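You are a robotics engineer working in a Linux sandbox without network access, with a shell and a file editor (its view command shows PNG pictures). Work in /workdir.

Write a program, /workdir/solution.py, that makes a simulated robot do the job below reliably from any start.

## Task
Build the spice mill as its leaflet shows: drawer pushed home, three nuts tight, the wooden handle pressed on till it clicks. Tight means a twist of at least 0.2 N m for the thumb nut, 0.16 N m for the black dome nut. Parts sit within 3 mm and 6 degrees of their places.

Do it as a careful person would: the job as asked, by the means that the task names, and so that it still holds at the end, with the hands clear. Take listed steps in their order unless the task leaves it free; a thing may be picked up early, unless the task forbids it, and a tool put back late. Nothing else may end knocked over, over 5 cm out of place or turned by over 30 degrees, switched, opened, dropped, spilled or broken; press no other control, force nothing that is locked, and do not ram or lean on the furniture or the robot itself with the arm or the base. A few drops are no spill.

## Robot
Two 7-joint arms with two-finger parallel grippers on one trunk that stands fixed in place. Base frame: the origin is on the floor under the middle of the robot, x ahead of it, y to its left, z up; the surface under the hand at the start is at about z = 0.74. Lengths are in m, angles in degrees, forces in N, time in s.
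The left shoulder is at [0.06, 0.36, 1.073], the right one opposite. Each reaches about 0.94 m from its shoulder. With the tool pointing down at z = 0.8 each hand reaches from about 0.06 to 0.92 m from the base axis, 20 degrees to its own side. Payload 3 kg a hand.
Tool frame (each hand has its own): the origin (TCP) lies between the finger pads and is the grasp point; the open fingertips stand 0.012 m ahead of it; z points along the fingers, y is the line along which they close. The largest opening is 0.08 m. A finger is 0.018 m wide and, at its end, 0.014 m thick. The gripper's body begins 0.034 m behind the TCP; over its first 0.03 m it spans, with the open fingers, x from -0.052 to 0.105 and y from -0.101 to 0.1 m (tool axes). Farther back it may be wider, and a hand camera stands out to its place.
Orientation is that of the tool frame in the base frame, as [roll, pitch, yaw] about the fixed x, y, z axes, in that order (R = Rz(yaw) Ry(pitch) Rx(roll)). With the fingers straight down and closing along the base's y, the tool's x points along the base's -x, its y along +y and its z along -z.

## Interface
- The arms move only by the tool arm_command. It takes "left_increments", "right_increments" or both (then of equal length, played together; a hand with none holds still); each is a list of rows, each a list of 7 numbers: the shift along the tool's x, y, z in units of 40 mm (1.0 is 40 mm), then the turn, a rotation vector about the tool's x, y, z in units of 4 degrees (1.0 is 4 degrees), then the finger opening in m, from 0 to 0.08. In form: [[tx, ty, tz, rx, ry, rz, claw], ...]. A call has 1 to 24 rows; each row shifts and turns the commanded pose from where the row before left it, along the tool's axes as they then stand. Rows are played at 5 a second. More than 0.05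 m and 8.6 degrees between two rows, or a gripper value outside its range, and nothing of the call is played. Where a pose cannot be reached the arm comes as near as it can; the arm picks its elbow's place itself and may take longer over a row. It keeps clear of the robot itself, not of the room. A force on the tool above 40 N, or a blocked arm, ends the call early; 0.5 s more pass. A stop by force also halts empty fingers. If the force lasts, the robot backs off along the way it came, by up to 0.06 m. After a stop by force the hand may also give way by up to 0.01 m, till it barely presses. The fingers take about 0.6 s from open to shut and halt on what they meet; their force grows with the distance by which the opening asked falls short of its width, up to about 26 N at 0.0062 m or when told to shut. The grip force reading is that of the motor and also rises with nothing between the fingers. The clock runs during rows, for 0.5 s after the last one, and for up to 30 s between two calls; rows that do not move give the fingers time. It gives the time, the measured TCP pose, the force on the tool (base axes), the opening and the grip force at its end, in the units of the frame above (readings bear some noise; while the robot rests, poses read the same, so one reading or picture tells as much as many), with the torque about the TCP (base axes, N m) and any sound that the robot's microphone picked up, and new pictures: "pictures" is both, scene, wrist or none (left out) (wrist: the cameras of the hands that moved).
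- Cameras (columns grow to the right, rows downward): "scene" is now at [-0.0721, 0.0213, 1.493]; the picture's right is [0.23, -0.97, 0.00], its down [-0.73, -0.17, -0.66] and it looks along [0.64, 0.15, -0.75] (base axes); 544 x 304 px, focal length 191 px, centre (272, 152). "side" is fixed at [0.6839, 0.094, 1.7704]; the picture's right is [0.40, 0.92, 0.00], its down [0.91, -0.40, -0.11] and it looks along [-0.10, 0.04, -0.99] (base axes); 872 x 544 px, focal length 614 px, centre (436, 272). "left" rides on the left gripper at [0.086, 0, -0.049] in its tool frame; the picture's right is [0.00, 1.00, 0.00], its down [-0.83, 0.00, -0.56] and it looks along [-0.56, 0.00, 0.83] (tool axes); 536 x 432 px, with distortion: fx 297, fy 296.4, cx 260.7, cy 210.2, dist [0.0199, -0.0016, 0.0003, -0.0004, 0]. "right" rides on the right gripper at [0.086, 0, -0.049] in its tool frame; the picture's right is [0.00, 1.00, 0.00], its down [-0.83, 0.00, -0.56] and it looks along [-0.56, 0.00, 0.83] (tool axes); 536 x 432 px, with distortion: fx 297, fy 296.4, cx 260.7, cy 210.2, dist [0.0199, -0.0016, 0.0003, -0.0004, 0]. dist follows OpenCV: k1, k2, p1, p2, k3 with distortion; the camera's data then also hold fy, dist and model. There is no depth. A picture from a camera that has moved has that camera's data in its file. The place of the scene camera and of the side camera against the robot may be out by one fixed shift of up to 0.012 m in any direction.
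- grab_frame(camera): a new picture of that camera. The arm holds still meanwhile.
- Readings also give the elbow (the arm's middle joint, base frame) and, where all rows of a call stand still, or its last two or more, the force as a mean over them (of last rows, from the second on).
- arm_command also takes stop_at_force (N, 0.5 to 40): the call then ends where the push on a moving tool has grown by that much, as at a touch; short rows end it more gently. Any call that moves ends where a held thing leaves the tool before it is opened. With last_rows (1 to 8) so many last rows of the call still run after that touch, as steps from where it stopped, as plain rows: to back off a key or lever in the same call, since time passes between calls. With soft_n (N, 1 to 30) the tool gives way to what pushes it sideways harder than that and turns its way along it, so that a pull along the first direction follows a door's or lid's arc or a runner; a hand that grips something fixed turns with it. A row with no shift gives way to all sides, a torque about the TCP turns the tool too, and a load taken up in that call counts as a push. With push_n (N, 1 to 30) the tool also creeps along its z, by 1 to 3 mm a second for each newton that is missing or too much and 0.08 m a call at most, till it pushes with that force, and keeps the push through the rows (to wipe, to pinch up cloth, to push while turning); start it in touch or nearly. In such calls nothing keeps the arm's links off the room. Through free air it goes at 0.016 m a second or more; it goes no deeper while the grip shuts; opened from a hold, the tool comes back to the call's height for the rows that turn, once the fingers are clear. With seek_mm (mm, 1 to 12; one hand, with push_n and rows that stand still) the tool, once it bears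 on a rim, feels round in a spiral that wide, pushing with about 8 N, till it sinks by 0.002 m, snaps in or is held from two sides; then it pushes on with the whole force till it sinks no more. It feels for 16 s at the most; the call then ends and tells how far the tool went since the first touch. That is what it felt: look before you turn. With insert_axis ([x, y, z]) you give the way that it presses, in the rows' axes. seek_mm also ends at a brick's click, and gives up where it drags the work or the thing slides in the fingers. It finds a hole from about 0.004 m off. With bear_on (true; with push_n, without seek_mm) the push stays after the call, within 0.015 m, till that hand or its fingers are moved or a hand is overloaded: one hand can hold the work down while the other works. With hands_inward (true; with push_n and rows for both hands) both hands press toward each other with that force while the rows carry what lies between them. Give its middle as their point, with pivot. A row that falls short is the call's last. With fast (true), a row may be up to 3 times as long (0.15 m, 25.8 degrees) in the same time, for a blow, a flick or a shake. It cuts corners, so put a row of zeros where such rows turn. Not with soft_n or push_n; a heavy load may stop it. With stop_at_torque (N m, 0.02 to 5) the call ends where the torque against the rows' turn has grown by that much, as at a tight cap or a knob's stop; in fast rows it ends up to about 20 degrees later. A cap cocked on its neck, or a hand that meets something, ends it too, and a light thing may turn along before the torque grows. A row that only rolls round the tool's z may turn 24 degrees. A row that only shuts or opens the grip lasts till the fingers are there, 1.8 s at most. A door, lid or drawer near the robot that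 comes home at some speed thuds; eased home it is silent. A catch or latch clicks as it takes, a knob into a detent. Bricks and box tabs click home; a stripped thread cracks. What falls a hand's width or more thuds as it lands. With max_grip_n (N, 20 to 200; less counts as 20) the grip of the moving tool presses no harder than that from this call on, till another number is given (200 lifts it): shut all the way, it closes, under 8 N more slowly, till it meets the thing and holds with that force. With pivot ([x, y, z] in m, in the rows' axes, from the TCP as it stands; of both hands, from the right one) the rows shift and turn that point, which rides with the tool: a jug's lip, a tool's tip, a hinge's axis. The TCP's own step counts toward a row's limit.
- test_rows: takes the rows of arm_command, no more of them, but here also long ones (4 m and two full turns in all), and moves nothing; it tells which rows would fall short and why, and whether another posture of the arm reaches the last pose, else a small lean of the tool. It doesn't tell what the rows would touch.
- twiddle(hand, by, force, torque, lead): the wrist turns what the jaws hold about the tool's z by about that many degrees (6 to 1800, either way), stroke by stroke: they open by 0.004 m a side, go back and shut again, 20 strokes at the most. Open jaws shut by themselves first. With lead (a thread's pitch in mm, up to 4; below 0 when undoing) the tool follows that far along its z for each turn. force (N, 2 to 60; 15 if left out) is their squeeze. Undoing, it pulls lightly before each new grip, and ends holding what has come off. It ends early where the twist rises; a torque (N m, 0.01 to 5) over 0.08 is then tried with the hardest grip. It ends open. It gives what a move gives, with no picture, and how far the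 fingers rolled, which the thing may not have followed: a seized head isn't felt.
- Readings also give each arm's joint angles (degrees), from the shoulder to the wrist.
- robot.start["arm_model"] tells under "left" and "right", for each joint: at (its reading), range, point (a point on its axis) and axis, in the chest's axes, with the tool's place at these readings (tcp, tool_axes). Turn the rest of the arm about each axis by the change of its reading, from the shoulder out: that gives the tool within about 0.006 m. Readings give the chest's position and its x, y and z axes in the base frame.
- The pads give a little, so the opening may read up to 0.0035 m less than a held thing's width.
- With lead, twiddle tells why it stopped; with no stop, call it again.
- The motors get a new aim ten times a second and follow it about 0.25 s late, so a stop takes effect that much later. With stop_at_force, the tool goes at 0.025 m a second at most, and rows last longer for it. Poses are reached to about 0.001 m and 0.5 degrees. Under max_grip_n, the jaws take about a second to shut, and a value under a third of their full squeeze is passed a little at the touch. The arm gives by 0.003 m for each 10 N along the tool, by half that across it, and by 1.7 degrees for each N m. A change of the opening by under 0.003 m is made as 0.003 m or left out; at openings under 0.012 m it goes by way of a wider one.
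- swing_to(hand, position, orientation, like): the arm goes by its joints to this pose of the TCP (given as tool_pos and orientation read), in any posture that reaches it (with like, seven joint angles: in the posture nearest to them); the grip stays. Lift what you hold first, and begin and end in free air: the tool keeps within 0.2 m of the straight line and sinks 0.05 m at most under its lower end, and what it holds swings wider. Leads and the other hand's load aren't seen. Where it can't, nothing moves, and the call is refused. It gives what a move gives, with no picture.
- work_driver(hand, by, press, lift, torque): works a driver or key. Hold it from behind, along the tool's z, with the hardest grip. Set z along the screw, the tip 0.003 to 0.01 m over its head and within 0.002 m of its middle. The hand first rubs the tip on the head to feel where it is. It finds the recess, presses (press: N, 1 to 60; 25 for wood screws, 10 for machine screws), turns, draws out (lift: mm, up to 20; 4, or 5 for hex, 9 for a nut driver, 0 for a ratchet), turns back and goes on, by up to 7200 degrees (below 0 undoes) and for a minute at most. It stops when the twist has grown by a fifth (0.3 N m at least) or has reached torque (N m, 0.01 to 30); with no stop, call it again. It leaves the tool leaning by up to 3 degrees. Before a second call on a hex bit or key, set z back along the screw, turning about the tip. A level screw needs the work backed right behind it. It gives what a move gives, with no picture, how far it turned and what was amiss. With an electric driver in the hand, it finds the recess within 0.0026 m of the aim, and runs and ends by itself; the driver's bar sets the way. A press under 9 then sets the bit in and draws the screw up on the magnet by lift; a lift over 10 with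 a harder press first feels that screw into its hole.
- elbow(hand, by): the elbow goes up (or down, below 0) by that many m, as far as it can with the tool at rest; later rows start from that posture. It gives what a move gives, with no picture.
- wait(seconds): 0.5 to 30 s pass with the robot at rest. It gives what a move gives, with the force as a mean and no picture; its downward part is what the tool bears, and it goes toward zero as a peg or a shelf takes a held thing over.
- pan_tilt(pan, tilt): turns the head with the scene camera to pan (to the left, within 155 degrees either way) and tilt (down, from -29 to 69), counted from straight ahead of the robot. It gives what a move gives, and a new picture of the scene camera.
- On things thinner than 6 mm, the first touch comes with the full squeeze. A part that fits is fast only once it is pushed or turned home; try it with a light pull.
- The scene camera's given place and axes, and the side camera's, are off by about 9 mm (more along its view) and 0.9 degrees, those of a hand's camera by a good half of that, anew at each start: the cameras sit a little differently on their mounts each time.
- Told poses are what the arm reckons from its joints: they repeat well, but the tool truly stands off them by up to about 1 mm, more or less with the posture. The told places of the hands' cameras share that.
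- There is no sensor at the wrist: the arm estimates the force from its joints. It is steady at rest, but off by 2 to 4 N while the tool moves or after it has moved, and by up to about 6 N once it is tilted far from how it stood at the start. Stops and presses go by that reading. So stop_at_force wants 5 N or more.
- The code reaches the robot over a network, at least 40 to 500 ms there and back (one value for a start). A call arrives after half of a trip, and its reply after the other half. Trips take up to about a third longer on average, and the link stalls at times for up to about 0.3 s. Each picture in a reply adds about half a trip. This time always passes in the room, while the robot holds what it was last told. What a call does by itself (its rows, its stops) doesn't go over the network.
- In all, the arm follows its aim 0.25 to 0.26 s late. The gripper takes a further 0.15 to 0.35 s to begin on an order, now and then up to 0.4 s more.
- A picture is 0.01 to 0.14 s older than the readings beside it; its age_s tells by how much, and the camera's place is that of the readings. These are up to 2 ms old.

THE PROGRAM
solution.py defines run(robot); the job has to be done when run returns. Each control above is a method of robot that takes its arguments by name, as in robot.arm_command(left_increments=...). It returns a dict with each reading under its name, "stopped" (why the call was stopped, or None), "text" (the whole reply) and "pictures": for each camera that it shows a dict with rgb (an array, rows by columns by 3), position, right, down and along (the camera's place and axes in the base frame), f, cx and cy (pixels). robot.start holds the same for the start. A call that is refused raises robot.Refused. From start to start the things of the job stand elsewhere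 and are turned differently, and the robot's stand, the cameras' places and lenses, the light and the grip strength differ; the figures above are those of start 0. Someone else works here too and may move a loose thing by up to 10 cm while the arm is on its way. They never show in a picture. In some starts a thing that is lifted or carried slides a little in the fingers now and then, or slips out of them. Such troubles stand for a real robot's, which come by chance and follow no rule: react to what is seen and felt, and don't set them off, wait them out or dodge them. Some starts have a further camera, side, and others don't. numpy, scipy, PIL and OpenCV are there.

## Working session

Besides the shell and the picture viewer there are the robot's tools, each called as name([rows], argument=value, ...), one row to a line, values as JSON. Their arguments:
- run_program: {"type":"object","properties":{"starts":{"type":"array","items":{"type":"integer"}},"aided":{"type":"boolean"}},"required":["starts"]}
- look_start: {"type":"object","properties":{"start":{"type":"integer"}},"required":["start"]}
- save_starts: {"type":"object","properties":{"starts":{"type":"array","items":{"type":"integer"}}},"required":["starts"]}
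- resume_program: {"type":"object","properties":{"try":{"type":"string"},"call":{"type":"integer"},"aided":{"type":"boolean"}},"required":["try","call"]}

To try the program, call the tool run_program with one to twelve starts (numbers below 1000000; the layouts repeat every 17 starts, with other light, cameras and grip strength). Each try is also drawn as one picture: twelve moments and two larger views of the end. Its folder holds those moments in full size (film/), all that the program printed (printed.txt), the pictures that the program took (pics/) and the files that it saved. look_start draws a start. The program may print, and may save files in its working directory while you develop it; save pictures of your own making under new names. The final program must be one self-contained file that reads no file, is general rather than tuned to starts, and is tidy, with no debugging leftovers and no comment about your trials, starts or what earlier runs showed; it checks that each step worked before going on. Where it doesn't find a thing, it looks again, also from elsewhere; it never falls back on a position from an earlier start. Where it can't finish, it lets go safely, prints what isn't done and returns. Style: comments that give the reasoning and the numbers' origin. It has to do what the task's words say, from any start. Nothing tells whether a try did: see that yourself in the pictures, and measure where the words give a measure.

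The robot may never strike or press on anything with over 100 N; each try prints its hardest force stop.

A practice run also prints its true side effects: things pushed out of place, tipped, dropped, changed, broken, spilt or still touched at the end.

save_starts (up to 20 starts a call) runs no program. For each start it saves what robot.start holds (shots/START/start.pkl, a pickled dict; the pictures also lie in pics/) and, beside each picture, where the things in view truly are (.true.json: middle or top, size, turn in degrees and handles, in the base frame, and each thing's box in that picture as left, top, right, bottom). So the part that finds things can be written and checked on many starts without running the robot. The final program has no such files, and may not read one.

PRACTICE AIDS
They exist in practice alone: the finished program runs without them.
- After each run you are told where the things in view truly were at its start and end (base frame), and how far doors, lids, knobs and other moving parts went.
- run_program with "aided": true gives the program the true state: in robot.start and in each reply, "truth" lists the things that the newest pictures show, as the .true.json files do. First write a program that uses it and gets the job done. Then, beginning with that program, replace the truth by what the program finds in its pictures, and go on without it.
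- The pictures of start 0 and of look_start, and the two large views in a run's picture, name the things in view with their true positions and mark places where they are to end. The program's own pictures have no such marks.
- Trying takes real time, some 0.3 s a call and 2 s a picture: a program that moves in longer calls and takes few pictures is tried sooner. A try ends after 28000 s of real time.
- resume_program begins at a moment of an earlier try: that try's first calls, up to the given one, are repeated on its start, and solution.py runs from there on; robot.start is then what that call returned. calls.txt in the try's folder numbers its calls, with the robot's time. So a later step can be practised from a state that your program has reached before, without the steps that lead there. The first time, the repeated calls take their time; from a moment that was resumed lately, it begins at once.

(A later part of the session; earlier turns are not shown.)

```bash
cd /workdir && ls -la . src dev && wc -l src/*.py
```

```text
.:
total 140
drwxr-xr-x  9 agent agent  4096 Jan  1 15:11 .
drwxr-xr-x 22 root  root   4096 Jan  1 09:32 ..
drwxr-xr-x  2 agent agent  4096 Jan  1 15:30 cache
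drwxr-xr-x  2 agent agent  4096 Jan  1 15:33 dev
drwxr-xr-x  2 agent agent  4096 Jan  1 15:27 pics
drwxr-xr-x 58 agent agent  4096 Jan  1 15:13 runs
drwxr-xr-x 19 agent agent  4096 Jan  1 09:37 shots
-rw-r--r--  1 agent agent 90976 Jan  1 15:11 solution.py
drwxr-xr-x  2 agent agent  4096 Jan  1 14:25 src
drwxr-xr-x  3 agent agent  4096 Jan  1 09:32 start0
-rw-r--r--  1 agent agent   464 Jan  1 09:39 tt.py

dev:
total 264
drwxr-xr-x 2 agent agent 4096 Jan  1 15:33 .
drwxr-xr-x 9 agent agent 4096 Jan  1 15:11 ..
-rw-r--r-- 1 agent agent 2279 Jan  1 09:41 base0.py
-rw-r--r-- 1 agent agent 3847 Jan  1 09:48 cal.py
-rw-r--r-- 1 agent agent  261 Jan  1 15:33 ed.py
-rw-r--r-- 1 agent agent 3276 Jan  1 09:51 fit0.py
-rw-r--r-- 1 agent agent 2906 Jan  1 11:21 h1.py
-rw-r--r-- 1 agent agent 4763 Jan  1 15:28 h2.py
-rw-r--r-- 1 agent agent  162 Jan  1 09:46 head0.py
-rw-r--r-- 1 agent agent 1058 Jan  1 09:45 k.py
-rw-r--r-- 1 agent agent 3999 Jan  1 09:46 kin0.py
-rw-r--r-- 1 agent agent 2771 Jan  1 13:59 lib.py
-rw-r--r-- 1 agent agent 1534 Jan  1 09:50 m0.py
-rw-r--r-- 1 agent agent 2726 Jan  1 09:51 m1.py
-rw-r--r-- 1 agent agent 1097 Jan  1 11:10 m2.py
-rw-r--r-- 1 agent agent  694 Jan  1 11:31 m3.py
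-rwxr-xr-x 1 agent agent   91 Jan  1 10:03 mk.sh
-rwxr-xr-x 1 agent agent  135 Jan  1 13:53 mk2.sh
-rw-r--r-- 1 agent agent 3532 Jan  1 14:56 p1.py
-rw-r--r-- 1 agent agent  983 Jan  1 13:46 p2.py
-rw-r--r-- 1 agent agent  627 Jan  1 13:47 p3.py
-rw-r--r-- 1 agent agent  777 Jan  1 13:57 p4.py
-rw-r--r-- 1 agent agent  606 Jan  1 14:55 p5.py
-rw-r--r-- 1 agent agent  697 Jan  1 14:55 p6.py
-rw-r--r-- 1 agent agent  162 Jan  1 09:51 parts0.py
-rw-r--r-- 1 agent agent 1322 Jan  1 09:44 plot.py
-rw-r--r-- 1 agent agent  897 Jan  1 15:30 s1.py
-rw-r--r-- 1 agent agent 5659 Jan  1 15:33 sim.py
-rwxr-xr-x 1 agent agent  216 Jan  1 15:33 simall.sh
-rw-r--r-- 1 agent agent 2153 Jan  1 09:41 t1.py
-rw-r--r-- 1 agent agent  823 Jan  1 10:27 t10.py
-rw-r--r-- 1 agent agent  712 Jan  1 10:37 t11.py
-rw-r--r-- 1 agent agent  647 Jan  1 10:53 t12.py
-rw-r--r-- 1 agent agent 1436 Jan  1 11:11 t13.py
-rw-r--r-- 1 agent agent  666 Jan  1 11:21 t14.py
-rw-r--r-- 1 agent agent  763 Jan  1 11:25 t15.py
-rw-r--r-- 1 agent agent  703 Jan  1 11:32 t16.py
-rw-r--r-- 1 agent agent  138 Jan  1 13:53 t17.py
-rw-r--r-- 1 agent agent 1132 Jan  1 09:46 t2.py
-rw-r--r-- 1 agent agent 1681 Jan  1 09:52 t3.py
-rw-r--r-- 1 agent agent  887 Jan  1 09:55 t4.py
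-rw-r--r-- 1 agent agent 1969 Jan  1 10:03 t5.py
-rw-r--r-- 1 agent agent 1499 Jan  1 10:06 t6.py
-rw-r--r-- 1 agent agent  620 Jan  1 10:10 t7.py
-rw-r--r-- 1 agent agent  998 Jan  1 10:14 t8.py
-rw-r--r-- 1 agent agent 1190 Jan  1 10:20 t9.py
-rw-r--r-- 1 agent agent 1270 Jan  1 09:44 u.py
-rw-r--r-- 1 agent agent  321 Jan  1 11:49 v1.py
-rw-r--r-- 1 agent agent 2112 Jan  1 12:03 v10.py
-rw-r--r-- 1 agent agent  388 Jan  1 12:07 v11.py
-rw-r--r-- 1 agent agent  720 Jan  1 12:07 v12.py
-rw-r--r-- 1 agent agent  964 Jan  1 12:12 v13.py
-rw-r--r-- 1 agent agent  555 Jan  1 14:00 v15.py
-rw-r--r-- 1 agent agent  620 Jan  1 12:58 v16.py
-rw-r--r-- 1 agent agent  809 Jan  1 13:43 v17.py
-rw-r--r-- 1 agent agent  381 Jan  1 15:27 v18.py
-rw-r--r-- 1 agent agent 2127 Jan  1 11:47 v2.py
-rw-r--r-- 1 agent agent 1236 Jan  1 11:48 v3.py
-rw-r--r-- 1 agent agent  783 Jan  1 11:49 v4.py
-rw-r--r-- 1 agent agent 1183 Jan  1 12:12 v5.py
-rw-r--r-- 1 agent agent 1024 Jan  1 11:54 v6.py
-rw-r--r-- 1 agent agent  771 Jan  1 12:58 v7.py
-rw-r--r-- 1 agent agent  760 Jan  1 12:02 v8.py
-rw-r--r-- 1 agent agent  731 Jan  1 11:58 v9.py

src:
total 116
drwxr-xr-x 2 agent agent  4096 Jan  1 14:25 .
drwxr-xr-x 9 agent agent  4096 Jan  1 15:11 ..
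-rw-r--r-- 1 agent agent   761 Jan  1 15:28 a_head.py
-rw-r--r-- 1 agent agent  2340 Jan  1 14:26 b_geom.py
-rw-r--r-- 1 agent agent  7974 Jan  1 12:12 c_shape.py
-rw-r--r-- 1 agent agent  7955 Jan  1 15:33 d_parts.py
-rw-r--r-- 1 agent agent  7899 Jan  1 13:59 e_view.py
-rw-r--r-- 1 agent agent  7514 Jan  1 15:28 e_wfit.py
-rw-r--r-- 1 agent agent  6991 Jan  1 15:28 e_xfind.py
-rw-r--r-- 1 agent agent 10089 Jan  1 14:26 f_arm.py
-rw-r--r-- 1 agent agent  8348 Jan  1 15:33 g_room.py
-rw-r--r-- 1 agent agent 12039 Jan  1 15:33 h_plan.py
-rw-r--r-- 1 agent agent 11270 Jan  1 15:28 i_job.py
-rw-r--r-- 1 agent agent 10356 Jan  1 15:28 j_build.py
   24 src/a_head.py
   96 src/b_geom.py
  167 src/c_shape.py
  131 src/d_parts.py
  156 src/e_view.py
  143 src/e_wfit.py
  133 src/e_xfind.py
  197 src/f_arm.py
  139 src/g_room.py
  211 src/h_plan.py
  218 src/i_job.py
  215 src/j_build.py
 1830 total
```

```bash
cd /workdir && cat src/a_head.py src/b_geom.py src/c_shape.py src/d_parts.py
```

```text
"""Builds the spice mill in the twelve steps of its leaflet.

The hand cameras survey the table, which calibrates them, shows the parts and
gives a map of all else that stands there.  Each part is then looked at from
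close by, gripped, measured in the fingers, lowered onto the mill by feel and
looked at again.  A step that fails is begun anew from a fresh look.
"""
from functools import cached_property, lru_cache, wraps
from itertools import product

import cv2
import numpy as np
from numpy.linalg import inv, norm
from scipy.optimize import least_squares
from scipy.spatial.transform import Rotation

MM = 0.001
TABLE = 0.74   # as the task gives it; the survey measures it anew


class Trouble(Exception):
    """A step went otherwise than planned."""


# ---------------------------------------------------------------------------
# Poses are 4 x 4 matrices; lengths are in m and angles in degrees.
# ---------------------------------------------------------------------------

def turn(axis, angle):
    """Rotation about the axis 0, 1 or 2; an array of angles gives a stack."""
    a = np.radians(angle)
    i, j = (axis + 1) % 3, (axis + 2) % 3
    T = np.tile(np.eye(4), np.shape(a) + (1, 1))
    T[..., i, i] = T[..., j, j] = np.cos(a)
    T[..., j, i] = np.sin(a)
    T[..., i, j] = -np.sin(a)
    return T


def rx(angle):
    return turn(0, angle)


def ry(angle):
    return turn(1, angle)


def rz(angle):
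    return turn(2, angle)


def shift(x=0.0, y=0.0, z=0.0):
    T = np.eye(4)
    T[:3, 3] = x, y, z
    return T


def mm(x=0.0, y=0.0, z=0.0):
    return shift(x * MM, y * MM, z * MM)


def pose(position, rotation):
    T = shift(*position)
    T[:3, :3] = rotation
    return T


def twist(v):
    """The pose of a shift v[:3] with a rotation vector v[3:] (radians)."""
    T = np.tile(np.eye(4), v.shape[:-1] + (1, 1))
    T[..., :3, :3], T[..., :3, 3] = Rotation.from_rotvec(v[..., 3:]).as_matrix(), v[..., :3]
    return T


def apply(T, points):
    return points @ np.swapaxes(T[..., :3, :3], -1, -2) + T[..., None, :3, 3]


def rotvec(T):
    return Rotation.from_matrix(T[:3, :3]).as_rotvec()


def angle_of(T):
    return np.degrees(norm(rotvec(T)))


def yaw_of(T):
    return np.degrees(np.arctan2(T[1, 0], T[0, 0]))


def tilt_of(T):
    return np.degrees(np.arccos(np.clip(T[2, 2], -1, 1)))


def apart(A, B):
    return norm(A[:3, 3] - B[:3, 3])


def wrap(angle, period=360):
    return (angle + period / 2) % period - period / 2


def unit(v):
    return v / np.maximum(norm(v, axis=-1, keepdims=True), 1e-12)


def between(A, B, share):
    """The pose part of the way from A to B, straight and turning evenly."""
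    T = A @ twist(np.r_[0, 0, 0, share * rotvec(inv(A) @ B)])
    T[:3, 3] = A[:3, 3] + share * (B[:3, 3] - A[:3, 3])
    return T


def steps_to(A, B, step):
    """Poses after A up to B, at most `step` and 5 degrees apart."""
    count = 1 + int(max(apart(A, B) / step, angle_of(inv(A) @ B) / 5))
    return [between(A, B, (k + 1) / count) for k in range(count)]


DOWN = ry(180)   # fingers down, closing along y, camera on the robot's side
# ---------------------------------------------------------------------------
# Shapes.  They are written in mm and serve both for finding a thing in a
# picture (edges, colours) and for keeping clear of it (distances).
# ---------------------------------------------------------------------------

def spread(a, b, step):
    """Evenly spaced points along the line from a to b."""
    n = max(1, int(round(norm(np.subtract(b, a)) / step)))
    return a + np.multiply.outer((np.arange(n) + 0.5) / n, np.subtract(b, a))


# Mean and spread of each material's log brightness, log red to green and log
# blue to green, all against the table's, as the hand cameras show them.
COLOURS = {
    "wood": ((-0.1, 0.06, -0.1), (0.45, 0.035, 0.06)),
    "walnut": ((-0.75, 0.1, 0.03), (0.3, 0.05, 0.1)),
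    "black": ((-1.05, -0.22, 0.36), (0.4, 0.07, 0.11)),
    "iron": ((-0.85, -0.14, 0.22), (0.5, 0.06, 0.11)),
    "steel": ((-0.3, -0.07, 0.19), (0.4, 0.06, 0.08)),
    "brass": ((-0.75, 0.12, -0.68), (0.5, 0.09, 0.28)),
    "copper": ((-1.0, 0.45, -0.33), (0.6, 0.18, 0.2)),
    "red": ((-0.8, 0.85, 0.16), (0.4, 0.28, 0.14)),
    "white": ((0.45, -0.08, 0.12), (0.2, 0.04, 0.06)),
}
BARE = (-0.2, 0, 0), (0.5, 0.025, 0.045)   # the same for the table itself


class Box:
    def __init__(self, x, y, z, colour="black"):
        self.low, self.high = np.array([x, y, z], float).T * MM
        self.colour = colour

    def distance(self, p):
        d = np.maximum(self.low - p, p - self.high)
        return norm(np.maximum(d, 0), axis=-1) + np.minimum(d.max(-1), 0)

    def edges(self, step):
        """Rows of a point and the edge's direction there."""
        rows = []
        for axis in range(3):
            for side in product((False, True), repeat=2):
                a = np.where(np.insert(side, axis, False), self.high, self.low)
                b = np.where(np.insert(side, axis, True), self.high, self.low)
                rows += [np.r_[p, unit(b - a)] for p in spread(a, b, step)]
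        return np.array(rows)

    def skin(self, step):
        """Rows of a point and the outward normal."""
        rows = []
        for axis, out in product(range(3), (-1, 1)):
            ticks = [spread([a], [b], step)[:, 0] for a, b in zip(self.low, self.high)]
            ticks[axis] = [self.high[axis] if out > 0 else self.low[axis]]
            rows += [np.r_[p, out * np.eye(3)[axis]] for p in product(*ticks)]
        return np.array(rows)


class Lathe:
    """A closed (radius, height) outline, counter-clockwise, turned about z."""

    def __init__(self, outline, colour=None, at=np.eye(4)):
        self.corners = np.array(outline, float) * MM
        self.sides = np.roll(self.corners, -1, 0) - self.corners
        self.normals = unit(np.c_[self.sides[:, 1], np.zeros(len(outline)), -self.sides[:, 0]])
        self.sharp = (self.normals * np.roll(self.normals, 1, 0)).sum(1) < np.cos(np.radians(34))
        self.colour, self.at = colour, at
        r, z = self.corners[:, 0].max(), self.corners[:, 1]
        hull = apply(at, np.array(list(product((-r, r), (-r, r), (z.min(), z.max())))))
        self.low, self.high = hull.min(0), hull.max(0)

    def distance(self, p):
        p = (p - self.at[:3, 3]) @ self.at[:3, :3]
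        r, z = np.hypot(p[..., 0], p[..., 1]), p[..., 2]
        nearest, inside = np.full(r.shape, np.inf), np.zeros(r.shape, bool)
        for (r0, z0), (dr, dz) in zip(self.corners, self.sides):
            if r0 == 0 and dr == 0:
                continue
            t = np.clip(((r - r0) * dr + (z - z0) * dz) / (dr * dr + dz * dz), 0, 1)
            nearest = np.minimum(nearest, np.hypot(r - r0 - t * dr, z - z0 - t * dz))
            if dz:
                inside ^= ((z > z0) != (z > z0 + dz)) & (r < r0 + (z - z0) * dr / dz)
        return np.where(inside, -nearest, nearest)

    def ring(self, r, z, direction, count):
        R = (self.at @ rz((np.arange(count) + 0.5) * 360 / count))[:, :3]
        return np.c_[R @ [r, 0, z, 1], R @ np.r_[direction, 0]]

    def edges(self, step):
        return np.vstack([self.ring(r, z, [0, 1, 0], max(16, int(2 * np.pi * r / step)))
                          for r, z in self.corners[self.sharp] if r > 0])

    def bands(self, step):
        """Radius, height and outward normal along the outline."""
        return [(r, z, normal) for corner, side, normal in zip(self.corners, self.sides, self.normals)
                for r, z in spread(corner, corner + side, step) if r > 0]

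    def skin(self, step):
        return np.vstack([self.ring(r, z, normal, max(4, int(2 * np.pi * r / step))) for r, z, normal in self.bands(step)])

    def curved(self, step):
        """The skin every 6 degrees, both round the axis and across the soft corners."""
        soft = [(*self.corners[k], unit(normal)) for k in np.flatnonzero(~self.sharp)
                for normal in spread(self.normals[k - 1], self.normals[k], np.radians(6))]
        return np.vstack([self.ring(r, z, normal, 60) for r, z, normal in self.bands(step) + soft if abs(normal[2]) < 0.99])


def rod(radius, z0, z1, colour=None, at=np.eye(4)):
    return Lathe([(0, z0), (radius, z0), (radius, z1), (0, z1)], colour, at)


def tube(bore, radius, z0, z1, colour):
    return Lathe([(bore, z0), (radius, z0), (radius, z1), (bore, z1)], colour)


class Shape:
    """Solids less cuts, with sample points on the edges and on the skin."""

    def __init__(self, solids, cuts=(), step=2):
        self.solids, self.cuts, self.step = solids, cuts, step * MM
        self.matt = [s for s in solids if s.colour]   # a mirror has no colour, and its edges do not show
        self.low = np.min([s.low for s in solids], 0)
        self.high = np.max([s.high for s in solids], 0)
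        self.middle, self.radius = (self.low + self.high) / 2, norm(self.high - self.low) / 2

    def distance(self, p, within=0.03):
        """Signed distance of points; all that is farther reads as `within`."""
        d = np.full(p.shape[:-1], within)
        for solid in self.solids:
            near = ((p > solid.low - within) & (p < solid.high + within)).all(-1)
            if near.any():
                d[near] = np.minimum(d[near], solid.distance(p[near]))
        for cut in self.cuts:
            near = ((p > cut.low) & (p < cut.high)).all(-1)
            if near.any():
                d[near] = np.maximum(d[near], -cut.distance(p[near]))
        return d

    @cached_property
    def edges(self):
        """Of the eight points round a real edge, an odd number of pairs is solid."""
        rows = np.vstack([s.edges(self.step) for s in [*self.matt, *self.cuts]])
        u = unit(np.cross(rows[:, 3:], [0.31, 0.53, 0.79]))
        v = np.cross(rows[:, 3:], u)
        a = np.radians(np.arange(0, 360, 7.5))[:, None, None]
        solid = (self.distance(rows[:, :3] + 0.2 * MM * (np.cos(a) * u + np.sin(a) * v), MM) < 0).mean(0)
        return rows[(solid > 0.05) & (solid < 0.95) & (np.abs(solid - 0.5) > 0.06)]

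    def exposed(self, rows):
        out = 0.2 * MM * rows[:, 3:6]
        return (self.distance(rows[:, :3] + out, MM) > 0) & (self.distance(rows[:, :3] - out, MM) < 0)

    @cached_property
    def curved(self):
        """Points and normals all round the curved faces, for their outlines."""
        rows = np.vstack([s.curved(self.step) for s in self.matt if isinstance(s, Lathe)] + [np.zeros((0, 6))])
        return rows[self.exposed(rows)]

    @cached_property
    def skin(self):
        """Rows of a point, its normal and the number of its colour."""
        rows = np.vstack([np.insert(s.skin(2 * self.step), 6, [*COLOURS, None].index(s.colour), 1) for s in self.solids])
        return rows[self.exposed(rows)]

    @cached_property
    def dust(self):
        """Points that lie thick enough on the solids to leave no cell of a map out."""
        rows = np.vstack([s.skin(1.3 * MM) for s in self.solids])
        return np.vstack([rows[self.distance(rows[:, :3], MM) < 0.1 * MM, :3], self.edges[:, :3]])
# ---------------------------------------------------------------------------
# The kit.  Sizes were measured in close pictures of the parts.  Each origin
# is the middle of the underside; the case's +x is its open end.
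# ---------------------------------------------------------------------------

CASE = Shape([Box((-78, 78), (-55, 55), (0, 12), "black"), Box((-72, 72), (-47.5, 47.5), (12, 50), "walnut"),
              Box((-78, 78), (-55, 55), (50, 64), "walnut")]
             + [Lathe([(0, 64), (6, 64), (6, 105), (3, 105), (3, 125), (0, 125)], "steel", mm(x)) for x in (-64, 64)],
             [Box((-40, 90), (-28, 28), (12, 50)), rod(23.4, 56, 64), rod(4.3, 50, 56)], step=3)
DRAWER = Shape([Box((-63.5, 38), (-27.5, 27.5), (0, 35.5), "wood"), Box((38, 44.4), (-27.5, 27.5), (0, 35.5), "walnut"),
                Lathe([(0, 44.4), (4, 44.4), (4, 55.5), (8.5, 55.5), (8.5, 64.5), (0, 64.5)], "brass",
                      mm(z=17.7) @ ry(90))],
               [Box((-60, 34.5), (-24, 24), (3, 35.5))], step=3)
RING = Shape([tube(17, 23, 0, 22, "iron")])
SPINDLE = Shape([Lathe([(0, 0), (4, 0), (4, 5), (15.5, 5), (7, 25), (0, 25)], "iron"), rod(4, 25, 81, "steel"),
                 Box((-3, 3), (-3, 3), (81, 92), "steel"), rod(3, 92, 105, "steel")])
HOPPER = Shape([Lathe([(23.5, 0), (29, 0), (29, 14), (46, 38), (46, 40), (43, 40), (22, 15), (22, 13)], "copper")], step=3)
BAR = Shape([Box((-76, 76), (-11, 11), (0, 8), "black")], [rod(4.6, 0, 8), rod(3.9, 0, 8, at=mm(-64)), rod(3.9, 0, 8, at=mm(64))])
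NUT = Shape([Lathe([(3.3, 0), (8.8, 0), (8.8, 4), (13.3, 4), (13.3, 15), (3.3, 15)], "brass")])
WASHER = Shape([tube(4.4, 13, 0, 4, "white")])
COLLAR = Shape([tube(4.4, 12.3, 0, 14.5, None), tube(4.4, 12.3, 14.5, 15, "steel")])
CRANK = Shape([Box((-12, 12), (-12, 12), (0, 10), "red"), Box((12, 91), (-7, 7), (0, 4), "red"), rod(3, 4, 22, "steel", mm(83.5))],
              [Box((-3.4, 3.4), (-3.4, 3.4), (0, 10))])
DOME = Shape([Lathe([(3, 0), (12.7, 0), (12.7, 12), (11.5, 16.5), (9.5, 18.5), (6.5, 20.5), (3.5, 21.6), (0, 22), (0, 15), (3, 15)], "black")])
HANDLE = Shape([Lathe([(2.8, 0), (9, 0), (9, 18.5), (14, 22.65), (14, 31), (13.4, 33), (12.3, 34.5), (10.5, 35.5), (0, 36), (0, 20), (2.8, 20)], "wood")])
REST = Shape([Box((-35, -25), (-80, 80), (0, 14), "wood"), Box((25, 35), (-80, 80), (0, 14), "wood"), Box((-25, 25), (-7, 7), (0, 7), "wood")], step=3)
HOLDER = Shape([Box((-25, 25), (-25, 25), (0, 18), "wood")], [rod(5, 0, 18)], step=3)


def lying(shape, height, roll=0.0, pitch=0.0):
    """The pose of a shape that is rolled and pitched, with its middle so many mm above the table."""
    return mm(z=height) @ ry(pitch) @ rx(roll) @ shift(*-shape.middle)


class Grasp:
    """The tool's pose in a part's frame, and the part's width there in mm."""

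    def __init__(self, pose, width, cost=0.0):
        self.pose, self.width, self.cost = pose, width * MM, cost
        self.opening = self.width + 10 * MM


def fingertips(tip, lean=0, x=0, spin=0):
    """The tool with its fingertips' lowest corner `tip` mm up.  A positive lean lifts the camera."""
    a = np.radians(lean)
    return mm(x, 0, tip + 12 * np.cos(a) + 9 * abs(np.sin(a))) @ rz(spin) @ ry(lean) @ DOWN


def pinches(width, tip, leans=(0, 15, -15, 28, 40, 50), x=0, spins=(0,), cost=0):
    return [Grasp(fingertips(tip, lean, x, spin), width, cost + (lean / 25) ** 2) for lean in leans for spin in spins]


class Kind:
    """`period` is the turn after which a part looks the same (0 if it is round), `rests` are the ways it may
    lie about, and `doubt` is how far it may be from the nearest of them, in mm and degrees."""

    def __init__(self, name, shape, period, grasps=(), rests=(np.eye(4),), doubt=None, count=1):
        self.name, self.shape, self.period, self.count = name, shape, period, count
        self.grasps = sorted(grasps, key=lambda grasp: grasp.cost)
        self.rests = [shift(*-apply(rest, shape.middle[None])[0, :2]) @ rest for rest in rests]
        self.doubt = np.array(doubt or (2, 2, 0, 0, 0, 3 if period else 0), float)
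        self.turns = rz(np.arange(0, 360, period or 15))


class Thing:
    def __init__(self, kind, pose):
        self.kind, self.name, self.shape, self.pose = kind, kind.name, kind.shape, pose

    @property
    def middle(self):
        return apply(self.pose, self.shape.middle[None])[0]


# Fingers stay clear of what a part sinks into or is laid on, and the palm stays above the spindle's top.
HANDLE_LIES = lying(HANDLE, 12.7, 0, 77.55)
ON_RAILS = np.eye(4), mm(z=14)
KINDS = {kind.name: kind for kind in (
    Kind("case", CASE, 180),
    # The hopper is wider than the jaws, so it is pinched by its wall, which slopes by 36 degrees.
    Kind("hopper", HOPPER, 0, [Grasp(mm(0, -45, 40) @ rx(36) @ rz(spin) @ DOWN, 6.5) for spin in (0, 180)]),
    Kind("drawer", DRAWER, 360, pinches(55, 15, (-20, -12), 34, (180,)) + pinches(55, 15, (30, 42), 34, cost=1)
         + pinches(55, 15, (0, 30), -5, (0, 180), 3) + pinches(10, 24, (0, 25), 39.5, (90, 270), 4)),
    Kind("bar", BAR, 180, pinches(22, 1.2, (0, 15), 40, (180,)) + pinches(22, 1.2, (0, 15, 37), 40, cost=0.5), ON_RAILS),
    # A crank that has rolled over is held by the ends of its hub, above the arm.
    Kind("crank", CRANK, 360, pinches(24, 2, spins=(0, 180)) + pinches(24, 5, (0, 20, -20, 37, -37), spins=(90, 270), cost=2),
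         [lying(CRANK, *way) for way in ((11,), (26,), (21, 0, 11), (15, 38), (15, -38), (22, 38, -8), (22, -38, -8))],
         (2, 2, 3, 8, 6, 4)),
    # At 37 degrees a corner of the fingertip is right under the grasp point.
    Kind("washer", WASHER, 0, pinches(26, 1, (0, 37)), ON_RAILS),
    Kind("ring", RING, 0, pinches(46, 10)),
    Kind("nut", NUT, 0, pinches(26.6, 4.5), count=2),
    Kind("spindle", SPINDLE, 0, pinches(8, 63)),
    Kind("dome", DOME, 0, pinches(25.4, 3)),
    Kind("collar", COLLAR, 0, pinches(24.6, 4)),
    Kind("rest", REST, 180),
    Kind("holder", HOLDER, 90),
    # The handle lies on its head and the end of its stem, so the hand leans both there and on the mill.
    Kind("handle", HANDLE, 0, [Grasp(mm(z=27) @ ry(lean) @ DOWN @ mm(z=-2.5), 28, cost)
                               for lean, cost in ((-52, 0), (52, 0.5), (-66, 1), (66, 1.5), (-38, 1), (38, 1.5), (-78, 3), (78, 3), (-105, 4), (105, 4))]
         + [Grasp(inv(HANDLE_LIES) @ grasp.pose, 36, grasp.cost) for grasp in pinches(36, 2, (0, 25), 0, (90, 270), 6)],
         [HANDLE_LIES], (2, 2, 0, 0, 0, 8)),
)}


class Step:
    """A part's seat in the frame of what it goes `on`, the pose in which the hand lets go of it, and the way in mm
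    back from there to where it is clear of the mill.  `slack` is its play when let go, in mm and degrees."""

    def __init__(self, name, seat, back, leave=np.eye(4), wiggle=(), slack=(0.5, 0.5, 2, 0, 0, 0), on="case"):
        self.kind, self.seat, self.leave = KINDS[name], seat, leave @ seat
        self.wiggle, self.slack, self.on = wiggle, slack, on
        self.back = np.array(back if np.ndim(back) else (0, 0, back)) * MM


# The leaflet's order.  Nuts slide on till 6 mm over their seats, where the thread begins.  The wiggles
# are turns to try: the bar has two studs to meet, and the crank's square hole has 17 degrees of play.
CRANK_SLACK = (0.5, 0.5, 1.5, 1, 4, 6)
STEPS = [
    Step("drawer", mm(30, 0, 12), (64, 0, 0), mm(48, 0, 1), slack=(3, 0.7, 0.5, 0, 0, 1)),
    Step("ring", mm(z=56), 8),
    Step("spindle", mm(z=51), 27, slack=(0.3, 0.3, 2, 1, 1, 0)),
    Step("hopper", mm(z=64), 92),
    Step("bar", mm(z=105), 51, wiggle=(1, -1, 2, -2)),
    Step("nut", mm(64, 0, 113), 6.4, mm(z=5.6)),
    Step("nut", mm(-64, 0, 113), 6.4, mm(z=5.6)),
    Step("washer", mm(z=113), 43),
    Step("collar", mm(z=117), 39),
    Step("crank", mm(z=133), 23, wiggle=(13, 26, 39, -13, -26, -39, 45, 19, -19, 32, -32, 6, -6), slack=CRANK_SLACK),
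    Step("dome", mm(z=143), 7, mm(z=6)),
    Step("handle", mm(83.5, 0, 4), 16, mm(z=2), on="crank"),
]
```

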